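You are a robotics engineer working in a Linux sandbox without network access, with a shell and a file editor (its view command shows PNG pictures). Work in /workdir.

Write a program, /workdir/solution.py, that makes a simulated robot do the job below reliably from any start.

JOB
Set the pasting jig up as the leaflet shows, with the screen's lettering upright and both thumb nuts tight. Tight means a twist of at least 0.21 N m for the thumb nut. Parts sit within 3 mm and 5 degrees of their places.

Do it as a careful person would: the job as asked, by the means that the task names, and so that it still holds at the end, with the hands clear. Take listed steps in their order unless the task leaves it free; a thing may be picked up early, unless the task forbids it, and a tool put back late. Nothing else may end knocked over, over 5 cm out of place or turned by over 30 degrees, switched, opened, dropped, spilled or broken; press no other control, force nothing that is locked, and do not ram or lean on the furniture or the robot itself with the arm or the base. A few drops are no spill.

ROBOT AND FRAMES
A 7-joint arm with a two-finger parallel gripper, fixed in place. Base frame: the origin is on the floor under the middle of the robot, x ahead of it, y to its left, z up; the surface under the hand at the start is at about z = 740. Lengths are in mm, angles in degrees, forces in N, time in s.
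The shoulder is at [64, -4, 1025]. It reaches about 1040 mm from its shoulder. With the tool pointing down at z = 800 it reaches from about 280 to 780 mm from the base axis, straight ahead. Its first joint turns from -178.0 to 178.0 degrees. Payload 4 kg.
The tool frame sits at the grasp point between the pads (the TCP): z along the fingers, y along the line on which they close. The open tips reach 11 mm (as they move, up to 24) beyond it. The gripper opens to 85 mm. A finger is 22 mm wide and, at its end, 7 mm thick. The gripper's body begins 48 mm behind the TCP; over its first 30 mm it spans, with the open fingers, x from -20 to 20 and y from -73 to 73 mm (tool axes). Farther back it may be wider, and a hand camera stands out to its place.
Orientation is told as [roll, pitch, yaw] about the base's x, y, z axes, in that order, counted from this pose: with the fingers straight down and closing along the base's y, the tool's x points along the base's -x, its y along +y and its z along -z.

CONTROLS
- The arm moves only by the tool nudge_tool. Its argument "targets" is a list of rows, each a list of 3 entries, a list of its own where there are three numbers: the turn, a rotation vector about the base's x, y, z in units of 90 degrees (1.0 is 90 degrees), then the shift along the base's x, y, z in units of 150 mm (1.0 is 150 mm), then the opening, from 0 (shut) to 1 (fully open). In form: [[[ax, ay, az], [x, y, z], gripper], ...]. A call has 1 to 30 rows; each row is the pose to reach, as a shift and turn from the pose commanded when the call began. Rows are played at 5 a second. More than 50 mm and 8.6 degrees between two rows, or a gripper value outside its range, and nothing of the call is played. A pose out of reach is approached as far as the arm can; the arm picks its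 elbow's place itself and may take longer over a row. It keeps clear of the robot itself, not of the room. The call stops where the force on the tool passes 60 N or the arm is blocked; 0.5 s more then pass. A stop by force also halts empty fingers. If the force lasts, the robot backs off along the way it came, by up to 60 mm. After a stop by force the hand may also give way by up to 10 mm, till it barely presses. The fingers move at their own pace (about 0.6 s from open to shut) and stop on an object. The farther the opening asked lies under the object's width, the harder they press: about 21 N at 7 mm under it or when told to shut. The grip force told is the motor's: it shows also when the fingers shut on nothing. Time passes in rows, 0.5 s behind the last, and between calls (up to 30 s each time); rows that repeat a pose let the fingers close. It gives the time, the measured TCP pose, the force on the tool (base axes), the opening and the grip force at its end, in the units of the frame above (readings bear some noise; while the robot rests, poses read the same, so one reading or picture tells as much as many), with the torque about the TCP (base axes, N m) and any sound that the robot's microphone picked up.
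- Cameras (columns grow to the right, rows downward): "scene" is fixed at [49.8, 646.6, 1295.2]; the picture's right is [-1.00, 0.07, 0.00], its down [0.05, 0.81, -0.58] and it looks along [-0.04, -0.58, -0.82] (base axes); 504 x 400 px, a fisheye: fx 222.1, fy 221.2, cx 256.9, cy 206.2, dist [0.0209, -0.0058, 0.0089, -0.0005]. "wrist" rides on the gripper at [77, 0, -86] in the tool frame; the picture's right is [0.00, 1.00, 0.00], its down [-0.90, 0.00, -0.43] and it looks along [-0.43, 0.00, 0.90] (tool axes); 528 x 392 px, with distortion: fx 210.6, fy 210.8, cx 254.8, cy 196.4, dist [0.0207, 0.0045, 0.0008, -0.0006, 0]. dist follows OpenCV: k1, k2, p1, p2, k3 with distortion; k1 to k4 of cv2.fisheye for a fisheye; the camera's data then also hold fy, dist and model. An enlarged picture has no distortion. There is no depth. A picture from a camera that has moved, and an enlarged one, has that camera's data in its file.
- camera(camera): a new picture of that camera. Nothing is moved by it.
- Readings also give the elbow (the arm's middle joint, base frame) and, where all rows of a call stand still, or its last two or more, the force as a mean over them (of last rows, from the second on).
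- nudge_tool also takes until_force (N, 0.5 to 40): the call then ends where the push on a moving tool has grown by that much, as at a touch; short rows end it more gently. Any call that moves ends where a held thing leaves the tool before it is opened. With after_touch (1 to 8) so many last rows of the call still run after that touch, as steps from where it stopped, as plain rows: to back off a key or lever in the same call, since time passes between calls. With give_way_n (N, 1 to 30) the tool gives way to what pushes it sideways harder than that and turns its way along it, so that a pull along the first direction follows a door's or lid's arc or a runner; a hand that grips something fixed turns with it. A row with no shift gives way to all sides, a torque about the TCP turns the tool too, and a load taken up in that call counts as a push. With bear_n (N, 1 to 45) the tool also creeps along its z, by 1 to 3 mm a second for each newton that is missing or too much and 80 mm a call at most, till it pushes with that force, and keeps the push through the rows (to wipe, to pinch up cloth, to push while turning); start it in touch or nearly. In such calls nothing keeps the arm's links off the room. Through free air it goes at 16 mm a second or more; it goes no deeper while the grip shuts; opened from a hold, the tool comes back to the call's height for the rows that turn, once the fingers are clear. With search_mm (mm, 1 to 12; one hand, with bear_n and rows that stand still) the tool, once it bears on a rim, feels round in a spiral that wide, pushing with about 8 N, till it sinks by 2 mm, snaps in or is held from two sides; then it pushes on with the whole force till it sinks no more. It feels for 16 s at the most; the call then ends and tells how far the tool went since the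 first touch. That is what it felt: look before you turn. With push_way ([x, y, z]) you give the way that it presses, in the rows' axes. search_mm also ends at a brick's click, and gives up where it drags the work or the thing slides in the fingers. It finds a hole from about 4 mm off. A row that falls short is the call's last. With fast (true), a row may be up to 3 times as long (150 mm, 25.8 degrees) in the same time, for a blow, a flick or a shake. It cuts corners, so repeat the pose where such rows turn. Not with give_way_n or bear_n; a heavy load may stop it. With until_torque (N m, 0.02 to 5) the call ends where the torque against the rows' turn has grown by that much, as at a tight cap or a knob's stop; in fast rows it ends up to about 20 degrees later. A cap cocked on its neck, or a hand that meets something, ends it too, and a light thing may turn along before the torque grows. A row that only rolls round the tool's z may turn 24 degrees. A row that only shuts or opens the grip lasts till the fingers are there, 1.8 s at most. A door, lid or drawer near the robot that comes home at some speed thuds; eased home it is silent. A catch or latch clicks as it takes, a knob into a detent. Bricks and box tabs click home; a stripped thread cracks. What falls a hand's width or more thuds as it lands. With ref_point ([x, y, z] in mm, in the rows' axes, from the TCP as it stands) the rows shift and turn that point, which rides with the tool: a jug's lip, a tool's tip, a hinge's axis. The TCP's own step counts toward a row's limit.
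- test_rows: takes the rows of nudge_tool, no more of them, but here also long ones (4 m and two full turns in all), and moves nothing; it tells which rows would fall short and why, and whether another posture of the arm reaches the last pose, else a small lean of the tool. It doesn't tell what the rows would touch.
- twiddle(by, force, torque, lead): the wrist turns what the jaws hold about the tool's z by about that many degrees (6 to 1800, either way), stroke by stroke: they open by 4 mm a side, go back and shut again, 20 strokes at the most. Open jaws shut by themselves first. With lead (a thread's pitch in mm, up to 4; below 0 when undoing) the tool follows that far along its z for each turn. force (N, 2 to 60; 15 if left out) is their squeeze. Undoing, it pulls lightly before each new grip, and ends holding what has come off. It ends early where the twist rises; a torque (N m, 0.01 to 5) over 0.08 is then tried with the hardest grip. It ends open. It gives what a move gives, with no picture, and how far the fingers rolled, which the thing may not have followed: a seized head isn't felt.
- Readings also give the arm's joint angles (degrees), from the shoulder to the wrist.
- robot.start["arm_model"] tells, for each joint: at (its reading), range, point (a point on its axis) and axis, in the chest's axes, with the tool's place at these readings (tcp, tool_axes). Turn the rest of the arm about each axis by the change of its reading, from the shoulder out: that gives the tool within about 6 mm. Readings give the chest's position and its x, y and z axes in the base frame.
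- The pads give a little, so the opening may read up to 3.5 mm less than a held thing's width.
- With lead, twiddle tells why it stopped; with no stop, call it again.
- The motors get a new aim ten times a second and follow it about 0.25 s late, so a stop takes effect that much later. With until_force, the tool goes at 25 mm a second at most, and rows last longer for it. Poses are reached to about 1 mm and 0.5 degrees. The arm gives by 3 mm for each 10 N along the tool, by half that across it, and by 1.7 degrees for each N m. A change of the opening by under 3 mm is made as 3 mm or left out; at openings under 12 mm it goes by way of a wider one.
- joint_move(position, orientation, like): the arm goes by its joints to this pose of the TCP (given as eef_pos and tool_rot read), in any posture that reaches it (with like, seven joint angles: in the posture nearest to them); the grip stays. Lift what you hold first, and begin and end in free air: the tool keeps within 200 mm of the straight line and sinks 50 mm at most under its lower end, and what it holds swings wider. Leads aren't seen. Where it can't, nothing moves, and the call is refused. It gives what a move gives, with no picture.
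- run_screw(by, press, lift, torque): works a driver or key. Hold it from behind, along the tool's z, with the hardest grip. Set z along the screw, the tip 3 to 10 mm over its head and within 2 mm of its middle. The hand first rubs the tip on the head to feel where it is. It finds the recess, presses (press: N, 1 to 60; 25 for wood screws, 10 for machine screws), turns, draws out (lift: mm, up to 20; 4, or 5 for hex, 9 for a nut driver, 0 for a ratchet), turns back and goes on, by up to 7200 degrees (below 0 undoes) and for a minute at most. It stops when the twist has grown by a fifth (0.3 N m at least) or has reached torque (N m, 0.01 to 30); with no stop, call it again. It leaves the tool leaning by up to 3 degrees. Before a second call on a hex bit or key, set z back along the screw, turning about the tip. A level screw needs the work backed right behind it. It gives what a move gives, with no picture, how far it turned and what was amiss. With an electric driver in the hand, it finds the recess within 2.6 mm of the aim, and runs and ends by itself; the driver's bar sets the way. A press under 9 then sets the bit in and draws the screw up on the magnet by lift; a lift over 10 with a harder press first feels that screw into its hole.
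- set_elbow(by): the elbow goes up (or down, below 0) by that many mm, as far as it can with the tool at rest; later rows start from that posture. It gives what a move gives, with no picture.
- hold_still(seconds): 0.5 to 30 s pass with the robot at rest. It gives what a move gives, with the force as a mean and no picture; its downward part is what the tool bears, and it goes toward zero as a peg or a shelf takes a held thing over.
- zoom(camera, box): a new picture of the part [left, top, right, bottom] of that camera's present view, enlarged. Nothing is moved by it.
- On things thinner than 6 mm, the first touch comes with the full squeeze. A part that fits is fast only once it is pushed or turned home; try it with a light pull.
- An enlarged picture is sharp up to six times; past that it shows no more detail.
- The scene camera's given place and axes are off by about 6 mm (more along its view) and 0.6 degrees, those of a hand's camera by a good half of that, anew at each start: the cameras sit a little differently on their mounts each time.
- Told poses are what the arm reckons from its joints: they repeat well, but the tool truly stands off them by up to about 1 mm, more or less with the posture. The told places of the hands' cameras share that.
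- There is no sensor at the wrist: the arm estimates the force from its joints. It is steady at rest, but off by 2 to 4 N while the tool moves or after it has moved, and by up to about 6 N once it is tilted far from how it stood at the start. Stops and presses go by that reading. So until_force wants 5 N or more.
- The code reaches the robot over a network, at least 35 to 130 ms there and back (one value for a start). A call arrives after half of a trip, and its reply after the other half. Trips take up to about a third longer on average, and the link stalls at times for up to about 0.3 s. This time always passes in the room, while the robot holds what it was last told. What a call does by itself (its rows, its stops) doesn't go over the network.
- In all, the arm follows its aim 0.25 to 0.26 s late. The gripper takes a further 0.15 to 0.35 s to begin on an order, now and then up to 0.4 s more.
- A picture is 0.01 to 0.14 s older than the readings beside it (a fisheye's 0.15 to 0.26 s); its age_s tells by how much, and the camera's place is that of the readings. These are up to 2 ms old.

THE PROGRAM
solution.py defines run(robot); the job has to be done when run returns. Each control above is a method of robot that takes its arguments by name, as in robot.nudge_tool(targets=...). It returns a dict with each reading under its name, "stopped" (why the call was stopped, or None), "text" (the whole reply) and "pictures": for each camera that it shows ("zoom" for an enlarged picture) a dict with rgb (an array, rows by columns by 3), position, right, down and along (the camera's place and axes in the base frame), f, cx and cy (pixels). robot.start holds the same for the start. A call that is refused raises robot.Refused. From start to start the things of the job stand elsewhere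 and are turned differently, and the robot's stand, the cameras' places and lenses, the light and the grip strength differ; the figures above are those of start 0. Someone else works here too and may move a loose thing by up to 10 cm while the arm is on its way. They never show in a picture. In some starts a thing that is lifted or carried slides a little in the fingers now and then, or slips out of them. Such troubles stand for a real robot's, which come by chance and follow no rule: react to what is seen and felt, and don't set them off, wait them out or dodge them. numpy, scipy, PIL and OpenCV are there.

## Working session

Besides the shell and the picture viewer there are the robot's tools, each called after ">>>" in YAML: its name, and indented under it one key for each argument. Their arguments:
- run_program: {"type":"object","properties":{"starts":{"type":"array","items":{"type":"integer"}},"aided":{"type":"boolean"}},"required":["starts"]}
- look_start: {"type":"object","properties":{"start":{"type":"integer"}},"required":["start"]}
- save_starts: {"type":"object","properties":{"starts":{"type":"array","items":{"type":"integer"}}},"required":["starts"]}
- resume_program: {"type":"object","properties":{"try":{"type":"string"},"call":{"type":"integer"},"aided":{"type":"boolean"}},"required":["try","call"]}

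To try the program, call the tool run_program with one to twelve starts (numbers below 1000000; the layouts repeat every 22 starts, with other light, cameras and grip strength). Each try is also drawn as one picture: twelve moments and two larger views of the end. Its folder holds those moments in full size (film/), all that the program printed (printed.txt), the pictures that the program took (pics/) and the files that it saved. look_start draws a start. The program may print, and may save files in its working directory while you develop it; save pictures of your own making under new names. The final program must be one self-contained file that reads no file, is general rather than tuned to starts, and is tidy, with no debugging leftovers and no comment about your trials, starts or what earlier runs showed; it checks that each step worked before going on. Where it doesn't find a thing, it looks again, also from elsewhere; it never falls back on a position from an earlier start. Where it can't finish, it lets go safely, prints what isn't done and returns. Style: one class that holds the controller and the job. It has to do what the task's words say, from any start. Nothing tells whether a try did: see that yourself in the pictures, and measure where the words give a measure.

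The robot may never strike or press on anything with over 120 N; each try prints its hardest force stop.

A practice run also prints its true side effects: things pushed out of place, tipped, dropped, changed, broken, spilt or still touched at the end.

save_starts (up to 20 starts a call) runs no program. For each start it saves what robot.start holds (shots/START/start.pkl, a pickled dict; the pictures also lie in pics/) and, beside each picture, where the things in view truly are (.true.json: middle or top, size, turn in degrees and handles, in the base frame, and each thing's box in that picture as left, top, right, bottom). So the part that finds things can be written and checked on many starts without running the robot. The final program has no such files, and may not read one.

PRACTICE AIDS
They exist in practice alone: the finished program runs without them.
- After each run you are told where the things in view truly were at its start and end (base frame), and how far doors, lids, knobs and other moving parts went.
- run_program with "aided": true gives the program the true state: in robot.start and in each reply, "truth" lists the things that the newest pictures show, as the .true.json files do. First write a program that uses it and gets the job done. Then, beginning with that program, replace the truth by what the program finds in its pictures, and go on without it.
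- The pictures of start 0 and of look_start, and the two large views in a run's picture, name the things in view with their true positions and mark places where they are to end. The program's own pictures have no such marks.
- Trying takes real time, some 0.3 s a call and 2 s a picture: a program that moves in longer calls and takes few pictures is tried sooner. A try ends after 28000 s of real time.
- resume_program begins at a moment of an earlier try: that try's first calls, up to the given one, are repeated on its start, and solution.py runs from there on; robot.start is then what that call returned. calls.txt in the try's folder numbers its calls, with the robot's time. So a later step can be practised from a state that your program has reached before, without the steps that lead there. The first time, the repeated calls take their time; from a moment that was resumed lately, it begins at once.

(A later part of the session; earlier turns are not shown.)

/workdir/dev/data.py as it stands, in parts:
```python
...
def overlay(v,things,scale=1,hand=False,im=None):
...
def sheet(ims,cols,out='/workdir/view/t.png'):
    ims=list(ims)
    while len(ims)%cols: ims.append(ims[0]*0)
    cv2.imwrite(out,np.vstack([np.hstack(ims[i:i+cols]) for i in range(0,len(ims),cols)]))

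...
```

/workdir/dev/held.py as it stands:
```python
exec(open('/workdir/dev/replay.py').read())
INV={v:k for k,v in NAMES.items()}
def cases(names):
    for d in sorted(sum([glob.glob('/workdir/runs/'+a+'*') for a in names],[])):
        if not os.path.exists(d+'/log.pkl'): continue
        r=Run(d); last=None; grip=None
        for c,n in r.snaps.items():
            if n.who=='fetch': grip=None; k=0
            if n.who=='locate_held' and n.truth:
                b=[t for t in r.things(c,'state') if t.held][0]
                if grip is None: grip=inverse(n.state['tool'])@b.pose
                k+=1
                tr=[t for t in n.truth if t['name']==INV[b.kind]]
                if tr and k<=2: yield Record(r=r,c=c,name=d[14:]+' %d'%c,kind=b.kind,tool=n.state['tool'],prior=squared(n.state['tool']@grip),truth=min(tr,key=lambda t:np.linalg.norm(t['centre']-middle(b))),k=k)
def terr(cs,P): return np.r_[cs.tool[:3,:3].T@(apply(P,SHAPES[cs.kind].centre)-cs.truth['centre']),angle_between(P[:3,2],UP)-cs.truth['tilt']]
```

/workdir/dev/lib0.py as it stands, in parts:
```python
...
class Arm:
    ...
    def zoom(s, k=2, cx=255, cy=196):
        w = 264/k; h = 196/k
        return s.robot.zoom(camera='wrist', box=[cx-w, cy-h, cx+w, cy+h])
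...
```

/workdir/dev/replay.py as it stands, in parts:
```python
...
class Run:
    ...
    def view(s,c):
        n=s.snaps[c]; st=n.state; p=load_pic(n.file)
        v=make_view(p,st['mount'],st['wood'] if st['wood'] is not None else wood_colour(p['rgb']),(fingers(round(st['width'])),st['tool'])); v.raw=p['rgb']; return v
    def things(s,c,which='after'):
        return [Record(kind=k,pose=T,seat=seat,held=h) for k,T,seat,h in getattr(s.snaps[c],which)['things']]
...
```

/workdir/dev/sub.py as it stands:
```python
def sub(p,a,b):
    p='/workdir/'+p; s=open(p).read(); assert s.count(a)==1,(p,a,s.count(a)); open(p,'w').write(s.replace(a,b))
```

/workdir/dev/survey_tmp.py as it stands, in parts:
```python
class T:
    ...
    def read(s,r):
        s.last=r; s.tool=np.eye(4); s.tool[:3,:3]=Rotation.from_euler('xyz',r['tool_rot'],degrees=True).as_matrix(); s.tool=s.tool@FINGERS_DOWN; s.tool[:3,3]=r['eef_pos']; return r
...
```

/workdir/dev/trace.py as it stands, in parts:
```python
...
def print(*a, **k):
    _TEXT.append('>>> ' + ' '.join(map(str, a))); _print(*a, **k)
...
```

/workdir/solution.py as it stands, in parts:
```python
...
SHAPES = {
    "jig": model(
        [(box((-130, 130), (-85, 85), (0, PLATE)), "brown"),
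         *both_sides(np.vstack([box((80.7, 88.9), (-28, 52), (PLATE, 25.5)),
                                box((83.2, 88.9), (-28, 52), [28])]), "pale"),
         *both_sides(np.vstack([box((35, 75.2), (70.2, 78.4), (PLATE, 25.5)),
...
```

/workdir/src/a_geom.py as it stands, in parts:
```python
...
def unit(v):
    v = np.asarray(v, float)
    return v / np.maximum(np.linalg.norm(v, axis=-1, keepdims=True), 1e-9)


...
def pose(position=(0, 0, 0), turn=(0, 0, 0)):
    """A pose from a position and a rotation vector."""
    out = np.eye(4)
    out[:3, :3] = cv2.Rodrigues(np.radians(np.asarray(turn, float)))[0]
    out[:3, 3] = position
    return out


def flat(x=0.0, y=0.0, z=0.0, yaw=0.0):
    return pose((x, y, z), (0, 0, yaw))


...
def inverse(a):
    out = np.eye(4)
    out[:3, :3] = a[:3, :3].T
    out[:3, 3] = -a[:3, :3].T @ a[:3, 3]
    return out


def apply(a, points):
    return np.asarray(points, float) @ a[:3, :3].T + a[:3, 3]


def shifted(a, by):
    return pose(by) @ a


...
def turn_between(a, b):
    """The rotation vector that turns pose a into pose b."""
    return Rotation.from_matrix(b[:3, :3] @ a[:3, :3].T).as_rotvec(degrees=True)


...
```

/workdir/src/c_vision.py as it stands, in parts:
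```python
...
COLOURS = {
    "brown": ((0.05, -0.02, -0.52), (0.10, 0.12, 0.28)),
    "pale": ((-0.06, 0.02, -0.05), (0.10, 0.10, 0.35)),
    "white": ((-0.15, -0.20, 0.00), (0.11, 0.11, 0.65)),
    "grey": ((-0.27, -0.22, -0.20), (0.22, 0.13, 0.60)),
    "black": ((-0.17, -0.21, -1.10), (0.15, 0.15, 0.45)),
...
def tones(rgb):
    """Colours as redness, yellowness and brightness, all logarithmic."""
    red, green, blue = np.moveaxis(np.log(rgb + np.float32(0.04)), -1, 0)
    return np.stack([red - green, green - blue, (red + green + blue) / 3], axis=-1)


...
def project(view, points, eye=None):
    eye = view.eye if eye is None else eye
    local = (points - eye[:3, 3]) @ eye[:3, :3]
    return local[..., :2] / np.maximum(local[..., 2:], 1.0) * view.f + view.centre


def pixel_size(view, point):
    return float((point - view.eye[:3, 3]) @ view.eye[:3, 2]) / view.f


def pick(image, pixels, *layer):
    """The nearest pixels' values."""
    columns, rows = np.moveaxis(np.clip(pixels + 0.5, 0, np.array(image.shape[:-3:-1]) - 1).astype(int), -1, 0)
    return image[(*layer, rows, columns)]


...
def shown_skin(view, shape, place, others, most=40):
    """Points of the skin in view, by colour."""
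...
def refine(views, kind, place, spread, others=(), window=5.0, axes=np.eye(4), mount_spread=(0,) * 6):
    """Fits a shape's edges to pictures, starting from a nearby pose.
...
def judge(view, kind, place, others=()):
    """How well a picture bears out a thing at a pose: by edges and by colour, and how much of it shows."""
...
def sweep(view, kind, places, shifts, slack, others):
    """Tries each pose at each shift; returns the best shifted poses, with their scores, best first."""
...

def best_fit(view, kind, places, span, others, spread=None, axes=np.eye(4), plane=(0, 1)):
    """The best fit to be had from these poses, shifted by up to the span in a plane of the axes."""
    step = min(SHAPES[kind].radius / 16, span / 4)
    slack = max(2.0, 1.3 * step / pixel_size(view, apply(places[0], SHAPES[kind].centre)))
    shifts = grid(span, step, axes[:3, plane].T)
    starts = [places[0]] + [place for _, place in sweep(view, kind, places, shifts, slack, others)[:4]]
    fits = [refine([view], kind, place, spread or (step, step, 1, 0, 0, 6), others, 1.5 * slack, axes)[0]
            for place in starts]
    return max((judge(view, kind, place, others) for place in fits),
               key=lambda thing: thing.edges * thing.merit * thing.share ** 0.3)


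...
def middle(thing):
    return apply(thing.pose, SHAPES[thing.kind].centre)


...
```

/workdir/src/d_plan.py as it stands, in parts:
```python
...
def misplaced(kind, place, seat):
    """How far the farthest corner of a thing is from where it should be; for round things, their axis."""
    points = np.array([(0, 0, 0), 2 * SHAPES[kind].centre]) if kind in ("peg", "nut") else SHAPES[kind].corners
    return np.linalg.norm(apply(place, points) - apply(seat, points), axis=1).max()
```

View /workdir/runs/021_start21/film.png

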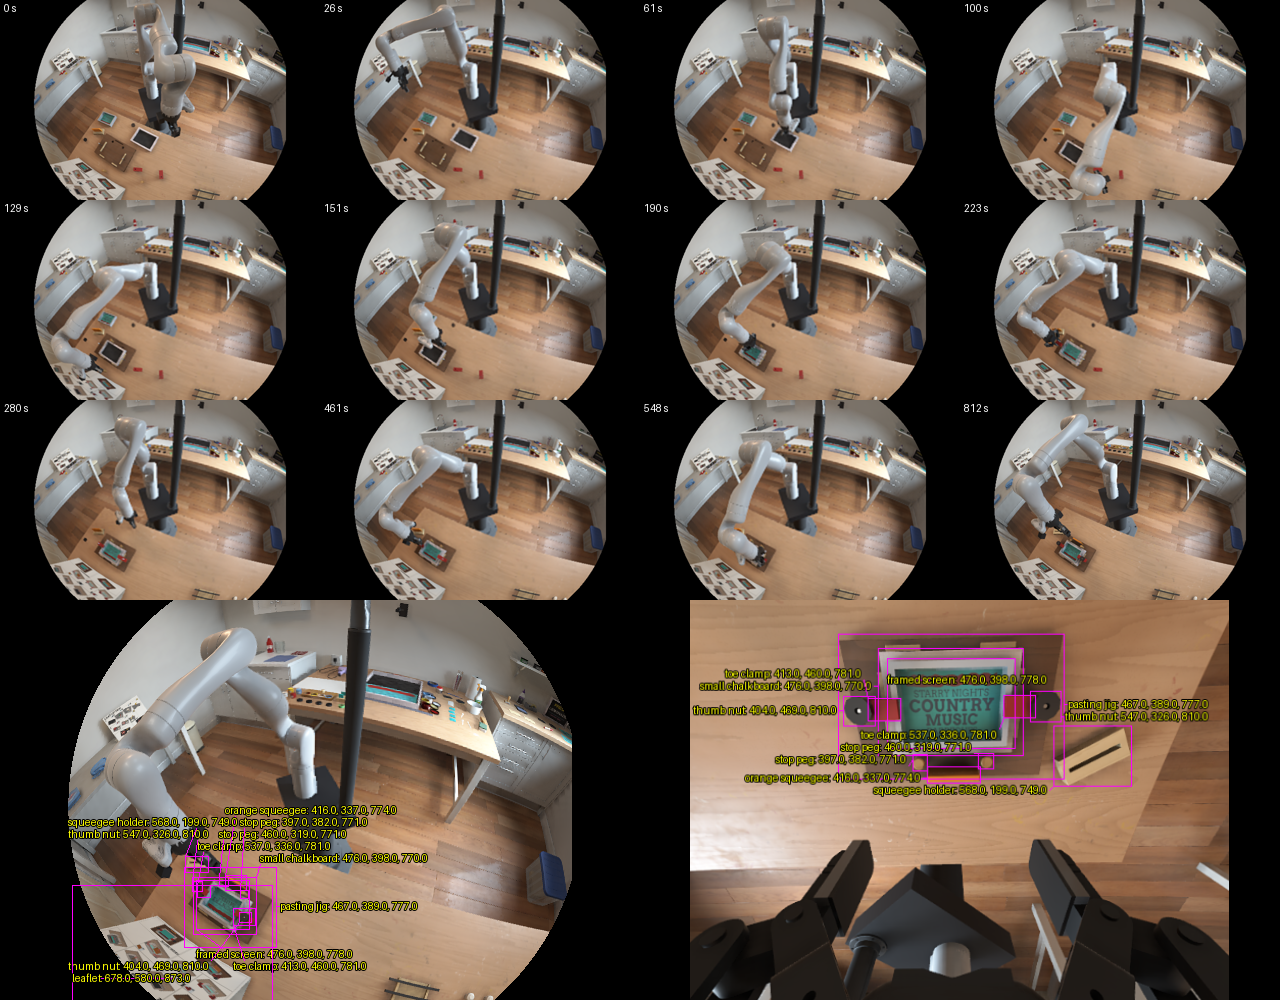

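```bash
cd /workdir && ls runs/002_start1/pics runs/004_start2/pics | head -40; cat runs/021_start21/printed.txt | tail; grep -v "^$" view/layouts.txt | head -40 | cut -c1-200
```

```text
runs/002_start1/pics:
000_scene.json
000_scene.png
000_wrist.json
000_wrist.png

runs/004_start2/pics:
000_scene.json
000_scene.png
000_wrist.json
000_wrist.png
001_zoom.json
001_zoom.png
002_zoom.json
002_zoom.png
003_zoom.json
003_zoom.png
004_zoom.json
004_zoom.png
005_zoom.json
005_zoom.png
real 927 cpu 46 seated 9
== 0 [360.6, 352.8, 1020.4] [44.6, 22.7, -7.1, 82.9, 2.8, 74.5, 128.0] 11 11
    framed screen      [470.0, 304.0, 754.0] [139.0, 94.0, 28.0] -91.0 0 rel [ 115. -201.] -91 r 560 True 
    orange squeegee    [608.0, 533.0, 773.0] [70.0, 9.0, 56.0] 7.0 0 rel [253.  28.] 7 r 809 True 
    pasting jig        [355.0, 505.0, 777.0] [260.0, 170.0, 74.0] 0.0 0 rel [0. 0.] 0 r 617 True 
    small chalkboard   [208.0, 318.0, 750.0] [160.0, 115.0, 20.0] 154.0 0 rel [-147. -187.] 154 r 380 True 
    squeegee holder    [608.0, 533.0, 749.0] [90.0, 44.0, 19.0] 7.0 0 rel [253.  28.] 7 r 809 True 
    stop peg           [93.0, 523.0, 765.0] [16.0, 16.0, 50.0] -34.0 0 rel [-262.   18.] -34 r 531 True 
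    stop peg           [194.0, 450.0, 765.0] [16.0, 16.0, 50.0] 38.0 0 rel [-161.  -55.] 38 r 490 True 
    thumb nut          [364.0, 290.0, 748.0] [29.0, 28.0, 16.0] -20.0 0 rel [   9. -215.] -20 r 465 True 
    thumb nut          [601.0, 328.0, 748.0] [29.0, 28.0, 16.0] 107.0 0 rel [ 246. -177.] 107 r 685 True 
    toe clamp          [65.0, 451.0, 761.0] [53.0, 22.0, 42.0] -173.0 0 rel [-290.  -54.] -173 r 456 True 
    toe clamp          [19.0, 393.0, 761.0] [53.0, 22.0, 42.0] 102.0 0 rel [-336. -112.] 102 r 393 True 
== 1 [450.4, -92.4, 1038.3] [18.1, 15.4, 41.3, 93.4, -10.5, 75.2, -155.1] 10 10
    framed screen      [601.0, -75.0, 754.0] [139.0, 94.0, 28.0] -3.0 0 rel [ 123. -182.] 42 r 606 True 
    orange squeegee    [826.0, -31.0, 773.0] [70.0, 9.0, 56.0] -36.0 0 rel [251.   8.] 9 r 827 True 
    pasting jig        [643.0, 141.0, 777.0] [260.0, 170.0, 74.0] -45.0 0 rel [0. 0.] 0 r 658 True 
    small chalkboard   [418.0, 128.0, 750.0] [160.0, 115.0, 20.0] -43.0 0 rel [-150. -168.] 2 r 437 True 
    stop peg           [307.0, 262.0, 765.0] [16.0, 16.0, 50.0] -78.0 0 rel [-323. -152.] -33 r 404 True 
    stop peg           [476.0, 256.0, 765.0] [16.0, 16.0, 50.0] -140.0 0 rel [-199.  -37.] -95 r 540 True 
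    thumb nut          [752.0, -120.0, 748.0] [29.0, 28.0, 16.0] 33.0 0 rel [ 262. -107.] 78 r 762 False 
    thumb nut          [822.0, 73.0, 748.0] [29.0, 28.0, 16.0] -105.0 0 rel [175.  78.] -60 r 825 False 
    toe clamp          [588.0, 373.0, 761.0] [53.0, 22.0, 42.0] -108.0 0 rel [-203.  125.] -63 r 696 True 
    toe clamp          [518.0, 302.0, 761.0] [53.0, 22.0, 42.0] -107.0 0 rel [-202.   25.] -62 r 600 True 
== 2 [483.3, 93.2, 1024.6] [-27.8, 31.8, -65.5, 87.0, 29.2, 79.9, 140.6] 11 11
    framed screen      [507.0, -61.0, 754.0] [139.0, 94.0, 28.0] -179.0 0 rel [ 256. -148.] -89 r 511 True 
    orange squeegee    [684.0, -18.0, 773.0] [70.0, 9.0, 56.0] -86.0 0 rel [213.  29.] 4 r 684 True 
    pasting jig        [655.0, 195.0, 777.0] [260.0, 170.0, 74.0] -90.0 0 rel [0. 0.] 0 r 683 True 
    small chalkboard   [483.0, 359.0, 750.0] [160.0, 115.0, 20.0] 88.0 0 rel [-164. -172.] 178 r 602 True 
    squeegee holder    [684.0, -18.0, 749.0] [90.0, 44.0, 19.0] -86.0 0 rel [213.  29.] 4 r 684 True 
    stop peg           [590.0, 425.0, 765.0] [16.0, 16.0, 50.0] 29.0 0 rel [-230.  -65.] 119 r 727 True 
    stop peg           [495.0, 210.0, 765.0] [16.0, 16.0, 50.0] 118.0 0 rel [ -15. -160.] -152 r 538 True 
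    thumb nut          [749.0, -52.0, 748.0] [29.0, 28.0, 16.0] -8.0 0 rel [247.  94.] 82 r 751 True 
    thumb nut          [610.0, 21.0, 748.0] [29.0, 28.0, 16.0] -101.0 0 rel [174. -45.] -11 r 610 True 
    toe clamp          [480.0, 116.0, 761.0] [53.0, 22.0, 42.0] -122.0 0 rel [  79. -175.] -32 r 494 True 
    toe clamp          [671.0, 466.0, 761.0] [53.0, 22.0, 42.0] 73.0 0 rel [-271.   16.] 163 r 817 True 
== 3 [485.3, -83.0, 1027.6] [17.3, 20.6, 40.5, 89.0, -13.6, 75.4, -155.2] 11 11
    framed screen      [578.0, -11.0, 754.0] [139.0, 94.0, 28.0] -41.0 0 rel [-147.  190.] -179 r 578 True 
    orange squeegee    [812.0, 43.0, 773.0] [70.0, 9.0, 56.0] -44.0 0 rel [-284.   -7.] 178 r 813 True 
    pasting jig        [596.0, 228.0, 777.0] [260.0, 170.0, 74.0] 138.0 0 rel [0. 0.] 0 r 638 True 
    small chalkboard   [381.0, 143.0, 750.0] [160.0, 115.0, 20.0] -34.0 0 rel [103. 207.] -172 r 407 True 
```

```bash
cd /workdir && python3 -c "
import cv2,glob,numpy as np
fs=sorted(glob.glob('runs/004_start2/pics/*zoom.png'))
print(fs)
ims=[cv2.imread(f) for f in fs[:6]]
print([i.shape for i in ims])
ims=[cv2.resize(i,(528,392)) for i in ims]
while len(ims)%3: ims.append(ims[0]*0)
cv2.imwrite('view/t.png',np.vstack([np.hstack(ims[i:i+3]) for i in range(0,len(ims),3)]))
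"
```

```text
['runs/004_start2/pics/001_zoom.png', 'runs/004_start2/pics/002_zoom.png', 'runs/004_start2/pics/003_zoom.png', 'runs/004_start2/pics/004_zoom.png', 'runs/004_start2/pics/005_zoom.png']
[(504, 504, 3), (504, 504, 3), (504, 504, 3), (504, 504, 3), (504, 504, 3)]
```

View /workdir/view/t.png

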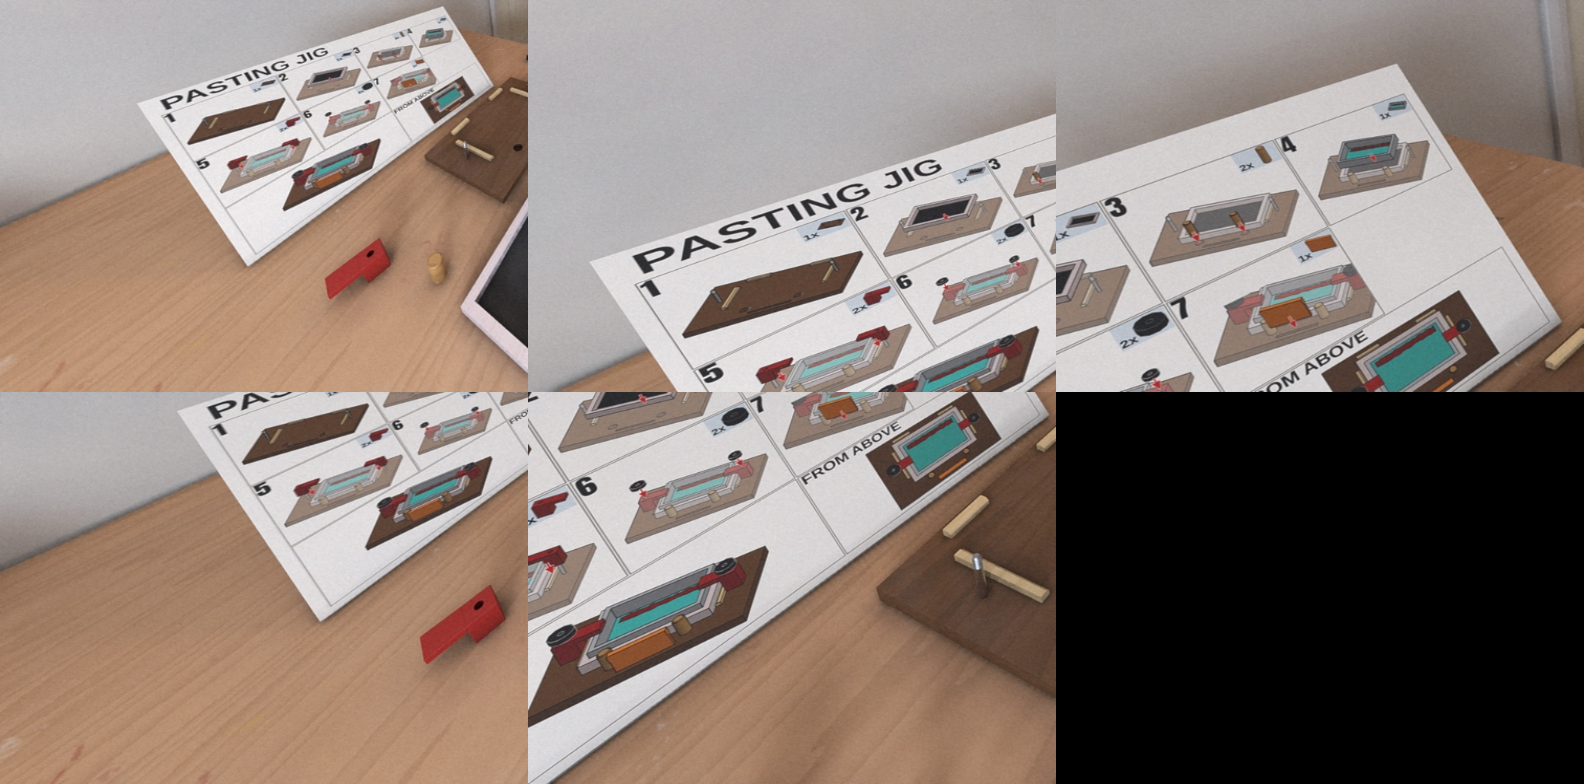

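```bash
cd /workdir && export OMP_NUM_THREADS=1 && cp -r src /tmp/src_v1 && cat > /tmp/e.py <<'EOF'
exec(open('/workdir/dev/sub.py').read())
sub('src/c_vision.py','''def best_fit(view, kind, places, span, others, spread=None, axes=np.eye(4), plane=(0, 1)):''',
'''def rank(thing):
    return thing.edges * thing.merit * thing.share ** 0.3


def best_fit(view, kind, places, span, others, spread=None, axes=np.eye(4), plane=(0, 1)):''')
sub('src/c_vision.py','''    return max((judge(view, kind, place, others) for place in fits),
               key=lambda thing: thing.edges * thing.merit * thing.share ** 0.3)
''','''    return max((judge(view, kind, place, others) for place in fits), key=rank)


def spins(kind, place):
    """The pose, and for a nut also those in between which its flats repeat."""
    return [place @ flat(yaw=yaw) for yaw in ((0, 9, -9, 18) if kind == "nut" else (0,))]


def fit_in_hand(view, kind, place, tool):
    """Fits a held thing, which may have slid along the pads or swung about the line between them."""
    spin = 6.0 if kind == "nut" else 0.5

    def polished(start):
        for window in (9.0, 5.0):
            start = refine([view], kind, start, (3, 1.2, 4, 1, 5, spin), (), window, tool)[0]
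        return judge(view, kind, start)

    fit = polished(best_fit(view, kind, spins(kind, place), 3, (), (1, 1.2, 0.7, 0.7, 0.7, spin), tool).pose)
    pixel = pixel_size(view, apply(place, SHAPES[kind].centre))
    for swings, span in (((0, 4, -4, 8, -8, 12, -12), 12), (range(-45, 46, 5), 24)):
        if fit.edges < 0.88:
            swung = [tool @ pose(turn=(0, swing, 0)) @ inverse(tool) @ place for swing in swings]
            starts = [start for shift in np.arange(-span, span + 1, 4.0)
                      for start in sweep(view, kind, [shifted(p, shift * unit(p[:3, 3] - view.eye[:3, 3])) for p in swung],
                                         np.outer(np.arange(-span, span, 0.6), view.eye[:3, 1])[:, None].repeat(3, 1).reshape(-1, 3)
                                         + np.tile(np.outer((-0.8, 0, 0.8), tool[:3, 1]), (len(np.arange(-span, span, 0.6)), 1)),
                                         max(2.0, 0.7 / pixel), ())[:2]]
            starts.sort(key=lambda start: -start[0])
            slid = max((polished(start) for _, start in starts[:6]), key=lambda thing: thing.edges)
            fit = slid if slid.edges > fit.edges + 0.04 else fit
    return fit


def right_way_round(view, screen, others):
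    """The screen's pose, turned about if the red bead above its lettering lies on the other side."""
    places, redness = [screen, screen @ flat(yaw=180)], []
    for place in places:
        points = shown_skin(view, SHAPES["screen"], place, others).get("paste")
        redness.append((COLOURS["paste"][0][0] + COLOURS["teal"][0][0]) / 2 if points is None else
                       np.median(pick(view.tones[..., 0], project(view, apply(place, points)))))
    return places[int(np.argmax(redness))]
''')
EOF
python3 /tmp/e.py && cat > dev/t17.py <<'EOF'
exec(open('/workdir/dev/held.py').read())
rng=np.random.default_rng(int(sys.argv[2]) if len(sys.argv)>2 else 0)
bad=0;n=0;ims=[]
for cs in cases(sys.argv[1].split(',')):
    if cs.k>1: continue
    v=cs.r.view(cs.c); t0=time.time()
    ref=fit_in_hand(v,cs.kind,cs.prior,cs.tool); t1=time.time()-t0
    def d(P,Q): return np.r_[cs.tool[:3,:3].T@(apply(P,SHAPES[cs.kind].centre)-apply(Q,SHAPES[cs.kind].centre)),cs.tool[:3,:3].T@turn_between(Q,P)].round(1)
    out=[]
    for k in range(3):
        s=(.4,1,1.7)[k]
        pert=np.array([rng.uniform(-5,5),rng.uniform(-.7,.7),rng.uniform(-9,0),0,rng.uniform(-12,12),0])*[s,1,s,1,s,1]
        P=cs.tool@pose(pert[:3],pert[3:])@inverse(cs.tool)@ref.pose
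        t0=time.time(); f=fit_in_hand(v,cs.kind,P,cs.tool); e=d(f.pose,ref.pose); n+=1
        m=misplaced(cs.kind,f.pose,ref.pose)
        if m>1.3: bad+=1; out.append('\n    BAD %s -> %s e %.2f m %.1f'%(pert[[0,2,4]].round(1),e,f.edges,m))
        else: out.append('%.1f(%.0fs)'%(m,time.time()-t0))
    print(cs.name,cs.kind,'%.2f'%ref.edges,d(ref.pose,cs.prior),*out,flush=True)
print(bad,n)
EOF
(python3 dev/t17.py 021_start21,021_start3 > /tmp/a.txt &  python3 dev/t17.py 021_start0,021_start19 > /tmp/b.txt; wait); cat /tmp/a.txt /tmp/b.txt
```

```text
021_start21 35 chalkboard 0.95 [-0.6  1.   7.   1.9  0.  -0.1] 0.0(0s) 1.0(0s) 0.0(1s)
021_start21 55 peg 0.96 [ 0.2 -0.1  1.5  0.6  0.1 -0.3] 0.0(0s) 0.0(0s) 0.0(0s)
021_start21 85 peg 0.95 [ 0.  -0.3  0.3  1.1  0.  -0.1] 0.5(0s) 0.0(0s) 0.0(0s)
021_start21 135 screen 0.95 [-0.3  1.3 -0.2  0.1 -0.  -0.1] 0.0(0s) 0.0(0s) 0.0(0s)
021_start21 156 clamp 1.00 [-0.2  1.5  2.   0.2  3.2  0.1] 0.0(0s) 0.0(0s) 0.0(1s)
021_start21 187 clamp 1.00 [ 1.3 -0.2  3.1 -0.   1.9 -0.2] 0.0(0s) 0.0(0s) 0.3(0s)
021_start21 217 nut 0.94 [-1.3  0.6 -2.8  0.1 -0.5 -0.1] 0.0(0s) 0.0(0s) 0.0(0s)
021_start21 280 nut 0.99 [ -0.2   0.8   0.3   0.2  -0.3 -10.8] 0.0(0s) 0.0(0s) 0.0(0s)
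021_start21 344 squeegee 0.98 [-0.5  1.3 -0.3  0.6 -1.4 -0.3] 0.0(0s) 
    BAD [-0.2 -1.8 10.2] -> [ 1.7 -0.1  4.1  0.2  6.2  0. ] e 0.89 m 9.2 
    BAD [-4.  -8.5 17.6] -> [-0.8 -0.   0.  -0.   2.5  0.1] e 0.91 m 2.5
021_start3 34 chalkboard 0.91 [-0.1 -1.4 -0.4 -0.  -0.2  0.5] 0.1(0s) 0.0(0s) 
    BAD [  7.3  -2.4 -17.7] -> [-0.5  0.  -5.  -0.8 -4.3  0.1] e 0.71 m 11.9
021_start3 55 peg 1.00 [-0.6  0.1  0.9  1.2 -0.2  0.1] 0.0(0s) 0.0(0s) 0.0(0s)
021_start3 90 peg 0.99 [ 1.1  0.3 -1.   1.   0.3  0.1] 0.0(0s) 0.0(0s) 0.0(0s)
021_start3 122 screen 0.95 [-0.3  1.2  0.2  0.  -0.3  0.5] 0.0(0s) 0.0(0s) 0.0(0s)
021_start3 142 clamp 0.98 [-0.7 -1.3  0.3  0.1  0.4  0.9] 0.0(0s) 0.0(0s) 0.0(0s)
021_start3 167 clamp 1.00 [-1.  -1.4  0.1  0.1  0.   0.8] 0.0(0s) 0.0(0s) 0.0(0s)
021_start3 191 nut 0.91 [ 0.4 -1.2 -0.4  0.  -0.2  0.5] 0.0(0s) 0.0(0s) 0.0(0s)
021_start3 250 nut 0.95 [-0.3 -0.9  0.6  0.1 -0.   0.3] 0.0(0s) 0.0(0s) 0.0(0s)
021_start3 264 nut 0.94 [ 0.5 -0.8  0.6 -0.1 -0.3  0.3] 0.0(0s) 0.0(0s) 
    BAD [ -7.4 -14.   -4.3] -> [  8.4   0.  -28.2   1.6 -47.1   3.8] e 0.68 m 30.9
021_start3 330 squeegee 0.98 [ 0.9 -1.3  0.1 -0.8  0.5  0.4] 0.0(0s) 0.0(0s) 
    BAD [  6.3  -7.7 -13.7] -> [-2.7  0.2  1.6 -0.4 -4.  -0.1] e 0.96 m 6.2
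5 57
021_start0 33 chalkboard 0.98 [-0.9  1.1  0.3  0.1  0.   0.3] 0.0(0s) 0.9(0s) 0.0(1s)
021_start0 53 peg 0.99 [-0.2 -0.4  0.  -0.6  0.3 -0. ] 0.0(0s) 0.0(0s) 0.0(0s)
021_start0 127 peg 0.98 [-0.6 -0.4  0.  -0.8 -0.1 -0.1] 0.0(0s) 0.0(0s) 0.0(0s)
021_start0 157 screen 0.98 [-0.8 -0.9  0.9  0.3 -0.3  0.3] 0.0(0s) 0.7(0s) 
    BAD [ -1.8 -11.8   5. ] -> [-1.9  7.9  7.5 -1.2  0.7 -0.3] e 0.76 m 12.9
021_start0 176 clamp 1.00 [-0.8  1.2  0.4  0.   0.3  0.5] 0.0(0s) 0.0(0s) 0.0(1s)
021_start0 200 clamp 1.00 [ 0.1  1.8 -0.3 -0.3  0.4  0.2] 0.0(0s) 0.0(0s) 0.0(0s)
021_start0 224 nut 0.93 [ 0.2  1.3 -0.2  0.3 -0.3  0.4] 0.0(0s) 0.0(0s) 0.0(0s)
021_start0 282 nut 0.92 [-0.8  1.6  0.6  0.1 -0.3  0.2] 0.0(0s) 0.0(0s) 0.0(0s)
021_start0 340 squeegee 0.98 [ 1.1  1.  -0.5  1.1  0.7  0.5] 0.0(0s) 0.5(0s) 
    BAD [-4.  -8.5 17.6] -> [-2.8 -0.1  1.5  0.1 -5.2  0. ] e 1.00 m 7.3
021_start0 362 squeegee 0.97 [-0.2  1.2 -0.8  0.7 -1.6  0.3] 0.0(0s) 0.0(0s) 0.0(0s)
021_start19 33 chalkboard 0.97 [ 0.9 -0.2  0.5  0.1  0.2 -0.3] 0.0(0s) 0.0(0s) 0.0(0s)
021_start19 56 peg 0.90 [ 0.8  1.3 -0.6  2.1  0.2  0.2] 0.0(0s) 0.0(0s) 0.0(0s)
021_start19 86 peg 0.95 [ 0.9  1.9 -1.5  0.   0.4 -0. ] 0.0(0s) 1.3(1s) 0.0(0s)
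021_start19 117 screen 0.98 [-3.   0.4  0.1 -0.3  0.1 -0.4] 0.0(0s) 0.0(0s) 
    BAD [  4.7 -11.2  14.8] -> [ 0.8 -0.1 -7.5  0.9 -0.5 -0.1] e 0.77 m 8.9
021_start19 139 clamp 0.98 [-0.7  0.  -0.4  0.6  1.  -0.3] 0.0(0s) 0.8(0s) 0.1(0s)
021_start19 183 clamp 1.00 [-2.4  0.5  0.6  0.4  0.4 -0.9] 0.0(0s) 0.0(0s) 0.0(0s)
021_start19 207 nut 0.94 [  0.    2.    0.2   0.5  -0.4 -36.6] 0.0(0s) 0.0(0s) 0.0(0s)
021_start19 267 nut 0.92 [-1.   2.1 -0.8  0.4  0.2 -0.5] 0.0(0s) 0.0(0s) 
    BAD [ -7.4 -14.   -4.3] -> [  0.8   0.1  -2.2  -0.2 -31.6  -0.3] e 0.66 m 5.1
021_start19 328 squeegee 0.89 [-3.9  0.4 -0.3  0.1 -1.3 -0.4] 0.1(0s) 0.1(0s) 0.1(0s)
021_start19 370 squeegee 0.85 [ -4.4   0.1   5.6   0.1 -20.2   0.4] 0.3(1s) 
    BAD [ 0.1 -8.2  1.9] -> [ 2.9  0.1 -6.9  0.5  1.7  0.1] e 0.82 m 8.7 
    BAD [-5.1 -7.8 19.9] -> [ 7.5  1.6 -5.8 -2.1 14.4 -1.1] e 0.81 m 20.9
6 60
```

```bash
cd /workdir && export OMP_NUM_THREADS=1 && cat > dev/t18.py <<'EOF'
exec(open('/workdir/dev/held.py').read())
ims=[]
for cs in cases(['021']):
    if cs.kind!='squeegee' or cs.k>1 or cs.c==362: continue
    v=cs.r.view(cs.c)
    ref=fit_in_hand(v,cs.kind,cs.prior,cs.tool)
    a=overlay(v,[(cs.kind,ref.pose)],2)[:,330:730]; b=overlay(v,[],2)[:,330:730]; cv2.putText(a,cs.name,(5,16),0,.55,(255,255,255),2)
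    ims.append(np.hstack([a[:,60:340],b[:,60:340]]))
    print(cs.name, terr(cs,ref.pose), terr(cs,cs.prior), cs.truth['tilt'])
sheet([ims[0],ims[3],ims[4]],3)
EOF
python3 dev/t18.py
```

```text
021_start0 340 [-0.66  1.44 -0.37  0.31] [-1.81  0.45  0.12 -0.8 ] 1
021_start19 328 [-2.47  0.3   1.39  1.32] [ 1.4  -0.13  1.64  0.1 ] 0
021_start19 370 [-9.48 -1.89 -5.45 14.41] [ -5.04  -1.98 -11.05  -5.72] 6
021_start21 344 [-1.8   1.62  0.87  0.86] [-1.31  0.3   1.15 -0.64] 1
021_start3 330 [ 0.55 -1.13 -0.37 -0.15] [-0.35  0.2  -0.45 -0.78] 1
```

View /workdir/view/t.png

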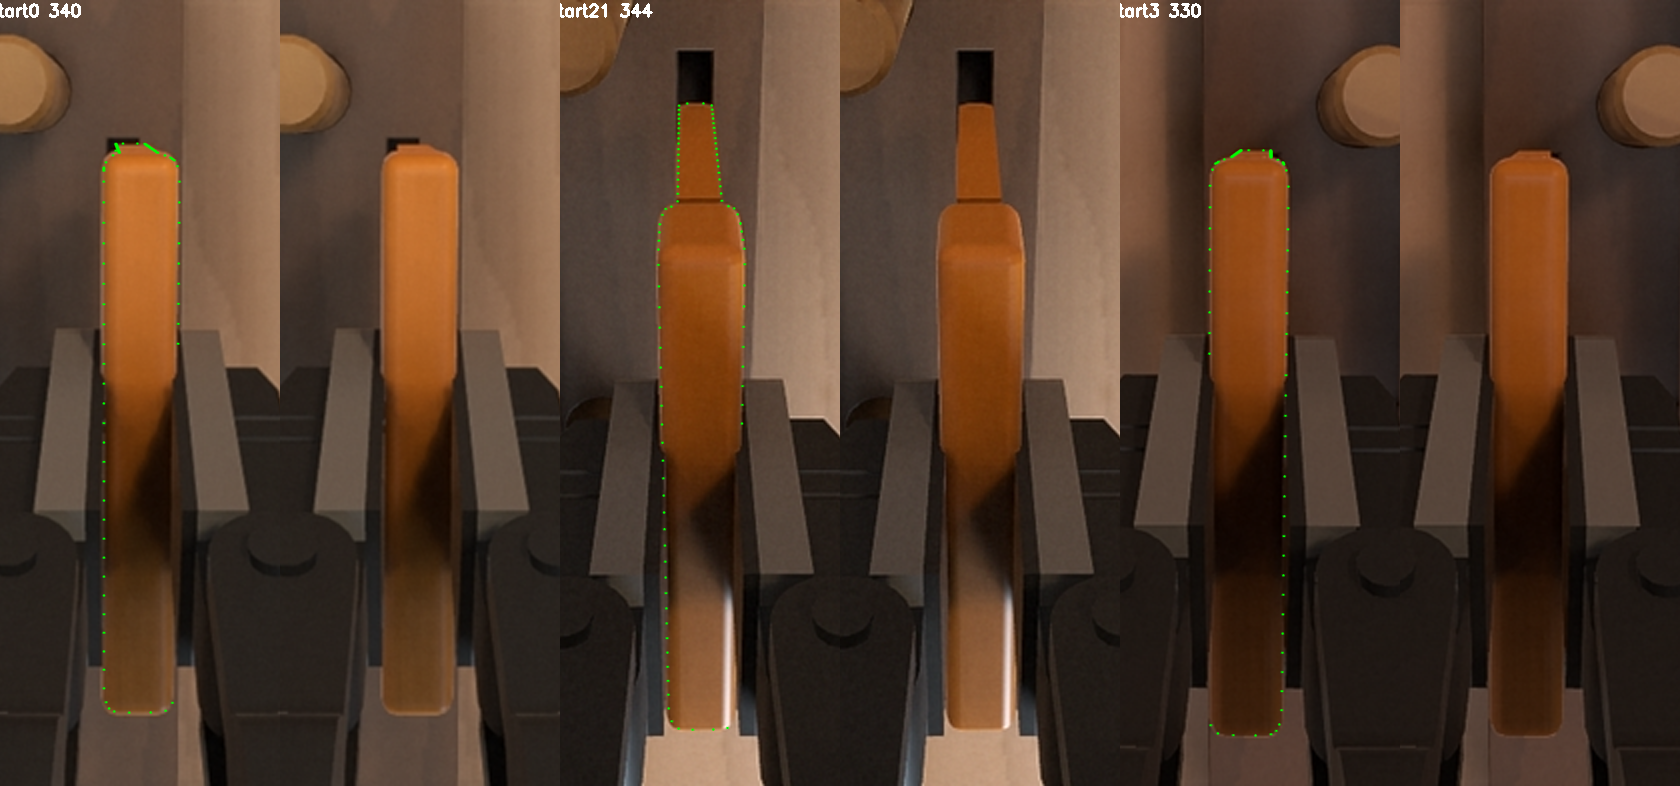

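```bash
cd /workdir && for s in 19 0; do sed -n '/PLAN squeegee/,$p' runs/021_start$s/trace.txt | grep -v " jig " | cut -c1-200; done
```

```text
[318  783] PLAN squeegee direct cost 1 w 9 tilt 0 roll -67/74
[320  786]   part squeegee True [-1.49  0.18 -0.35  0.    0.    0.7 ] 0.93/0.78/0.84 0.93/0.77/0.84
[324  793]  fetched 8.7 39.1
[328  801]   held [-3.73  0.07  0.28  0.23 -0.08  0.05] 0.75/0.64/0.89 0.89/0.72/0.89
[333  805]   held [ 0.09 -0.28 -0.08  0.09 -0.05 -0.15] 0.86/0.75/0.90 0.88/0.75/0.91
[336  809]   lower True from [-0.61  0.24 19.31  0.29  0.55 -0.17] to [ 0.84 -0.21 -0.16 -0.2  -0.16 -0.28]
[336  809]  inserted squeegee [ 0.84 -0.21 -0.16]
[340  813]   part squeegee True [-0.    1.04  0.    0.    0.   -0.02] 0.72/0.66/0.87 0.54/0.84/0.87
>>> the squeegee does not sit in its place
[340  813] PLAN squeegee direct cost 2 w 9 tilt 0 roll 74/73
[343  816]   part squeegee False [0. 0. 0. 0. 0. 0.] 0.48/0.90/0.87 0.47/0.90/0.87
>>> the squeegee is not where it was
[359  839] search [('squeegee', [524.0, 144.0, 786.0], 0)] missing []
[359  839] PLAN squeegee direct cost 1 w 9 tilt 0 roll 72/73
[361  849]   part squeegee True [-0.98 -4.09 -2.26 -4.17  3.31  1.61] 0.69/0.51/0.97 0.63/0.57/0.98
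[367  858]  fetched 9.3 38.7
[370  861]   held [-0.21  2.36  1.99 -1.9  -2.64 -0.15] 0.51/0.46/0.91 0.65/0.70/0.86
[375  864]   held [ 4.55  0.92 10.34 -1.    5.99 -0.11] 0.67/0.69/0.82 0.87/0.51/0.78
[381  868]   held [-0.04 -0.23  0.22  0.26  0.11 -0.36] 0.91/0.54/0.75 0.86/0.57/0.83
[384  873]   lower True from [ 0.45  0.02 18.74 -0.14  0.02  0.16] to [-0.61 -0.35 -0.46 -0.05  0.22  0.15]
[384  873]  inserted squeegee [-0.61 -0.35 -0.46]
[388  877]  SEATED squeegee [-0.33 -0.79 -0.38] 0.34 0.35 0.98
[331  804] PLAN squeegee direct cost 20 w 9 tilt 20 roll -43/-68
[333  808]   part squeegee True [-0.12  0.32 -0.69  0.    0.    0.08] 0.94/0.71/1.00 0.95/0.71/1.00
[337  815]  fetched 8.7 20.4
[340  820]   held [1.   0.26 0.83 1.24 0.51 0.67] 0.79/0.38/0.87 0.92/0.38/0.89
[345  823]   held [-0.57  0.79 -0.14 -0.51 -0.17 -0.42] 0.85/0.15/0.89 0.86/0.31/0.85
[348  827]   lower True from [ 0.13 -0.06 18.46 -0.35  0.49  0.17] to [-0.23 -0.16 -1.19 -0.35 -0.11  0.17]
[348  827]  inserted squeegee [-0.23 -0.16 -1.19]
[352  831]   part squeegee True [ 0.   -0.01 -0.23  0.   -0.    0.02] 0.94/0.48/1.00 0.94/0.48/1.00
>>> the squeegee does not sit in its place
[352  831] PLAN squeegee direct cost 1 w 9 tilt 1 roll -57/-56
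[355  834]   part squeegee True [-0.28  0.06 -0.08  0.    0.    0.46] 0.67/0.46/0.88 0.68/0.46/0.88
[359  841]  fetched 8.7 21.0
[362  844]   held [-1.44  0.87  0.72  0.65 -1.1   0.36] 0.62/0.18/0.89 0.94/0.48/0.84
[367  847]   held [ 0.13  0.48 -0.06 -0.34  0.09 -0.16] 0.93/0.33/0.84 0.91/0.35/0.84
[373  850]   held [ 0.29  0.08 -0.24 -0.1   0.03 -0.02] 0.92/0.37/0.84 0.92/0.41/0.84
[376  855]   lower True from [-0.38  0.56 19.5  -0.01  0.22 -0.22] to [-0.48 -0.24 -0.8  -0.01  0.22 -0.22]
[376  855]  inserted squeegee [-0.48 -0.24 -0.8 ]
[380  858]  SEATED squeegee [ 0.05 -0.32 -0.48] 0.14 0.21 0.95
```

```bash
cd /workdir && export OMP_NUM_THREADS=1 && cat > dev/t19.py <<'EOF'
exec(open('/workdir/dev/replay.py').read())
for name,cs in (('021_start19',(335,339,340,343)),('021_start0',(347,351,352,355))):
    r=Run(name)
    for c in cs:
        if c in r.snaps: print(name,c,r.snaps[c].who,[(t['centre'],t['yaw'],t['tilt']) for t in r.snaps[c].truth if t['name'] in('orange squeegee','pasting jig')], [middle(t).round(1) for t in r.things(c,'state') if t.kind=='squeegee'])
EOF
python3 dev/t19.py; python3 dev/replay.py 021_start19 339s 343s 021_start0 351s; sed -n 330,342p runs/021_start19/calls.txt | cut -c1-250
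```

```text
021_start19 335 line_up [([605.0, 146.0, 777.0], -90.0, 0), ([532.0, 146.0, 794.0], 90.0, 1)] [array([531.6, 144.6, 791.9])]
021_start19 339 inspect [([605.0, 146.0, 777.0], -90.0, 0), ([529.0, 146.0, 774.0], 90.0, 9)] [array([532. , 144.5, 772.6])]
021_start19 340 inspect [([605.0, 146.0, 777.0], -90.0, 0), ([529.0, 146.0, 774.0], 90.0, 9)] [array([532. , 144.5, 772.6])]
021_start19 343 fetch [([605.0, 146.0, 777.0], -90.0, 0), ([529.0, 146.0, 774.0], 90.0, 9)] [array([527.2, 140.7, 772.9])]
021_start0 347 line_up [([355.0, 505.0, 777.0], 0.0, 0), ([354.0, 432.0, 794.0], -1.0, 1)] [array([353.5, 430.5, 792.1])]
021_start0 351 inspect [([355.0, 505.0, 777.0], 0.0, 0), ([354.0, 431.0, 774.0], -1.0, 2)] [array([353.2, 430.4, 773.6])]
021_start0 352 inspect [([355.0, 505.0, 777.0], 0.0, 0), ([354.0, 431.0, 774.0], -1.0, 2)] [array([353.2, 430.4, 773.6])]
021_start0 355 fetch [([355.0, 505.0, 777.0], 0.0, 0), ([354.0, 431.0, 774.0], -1.0, 2)] [array([353. , 427.7, 772. ])]
330 801.5 s zoom
331 802.8 s nudge_tool
332 804.6 s nudge_tool
333 804.7 s zoom
334 805.0 s zoom
335 805.1 s zoom
336 808.8 s nudge_tool
337 810.4 s nudge_tool
338 812.6 s nudge_tool
339 812.7 s zoom
340 812.9 s zoom
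341 814.0 s nudge_tool
342 815.5 s nudge_tool
```

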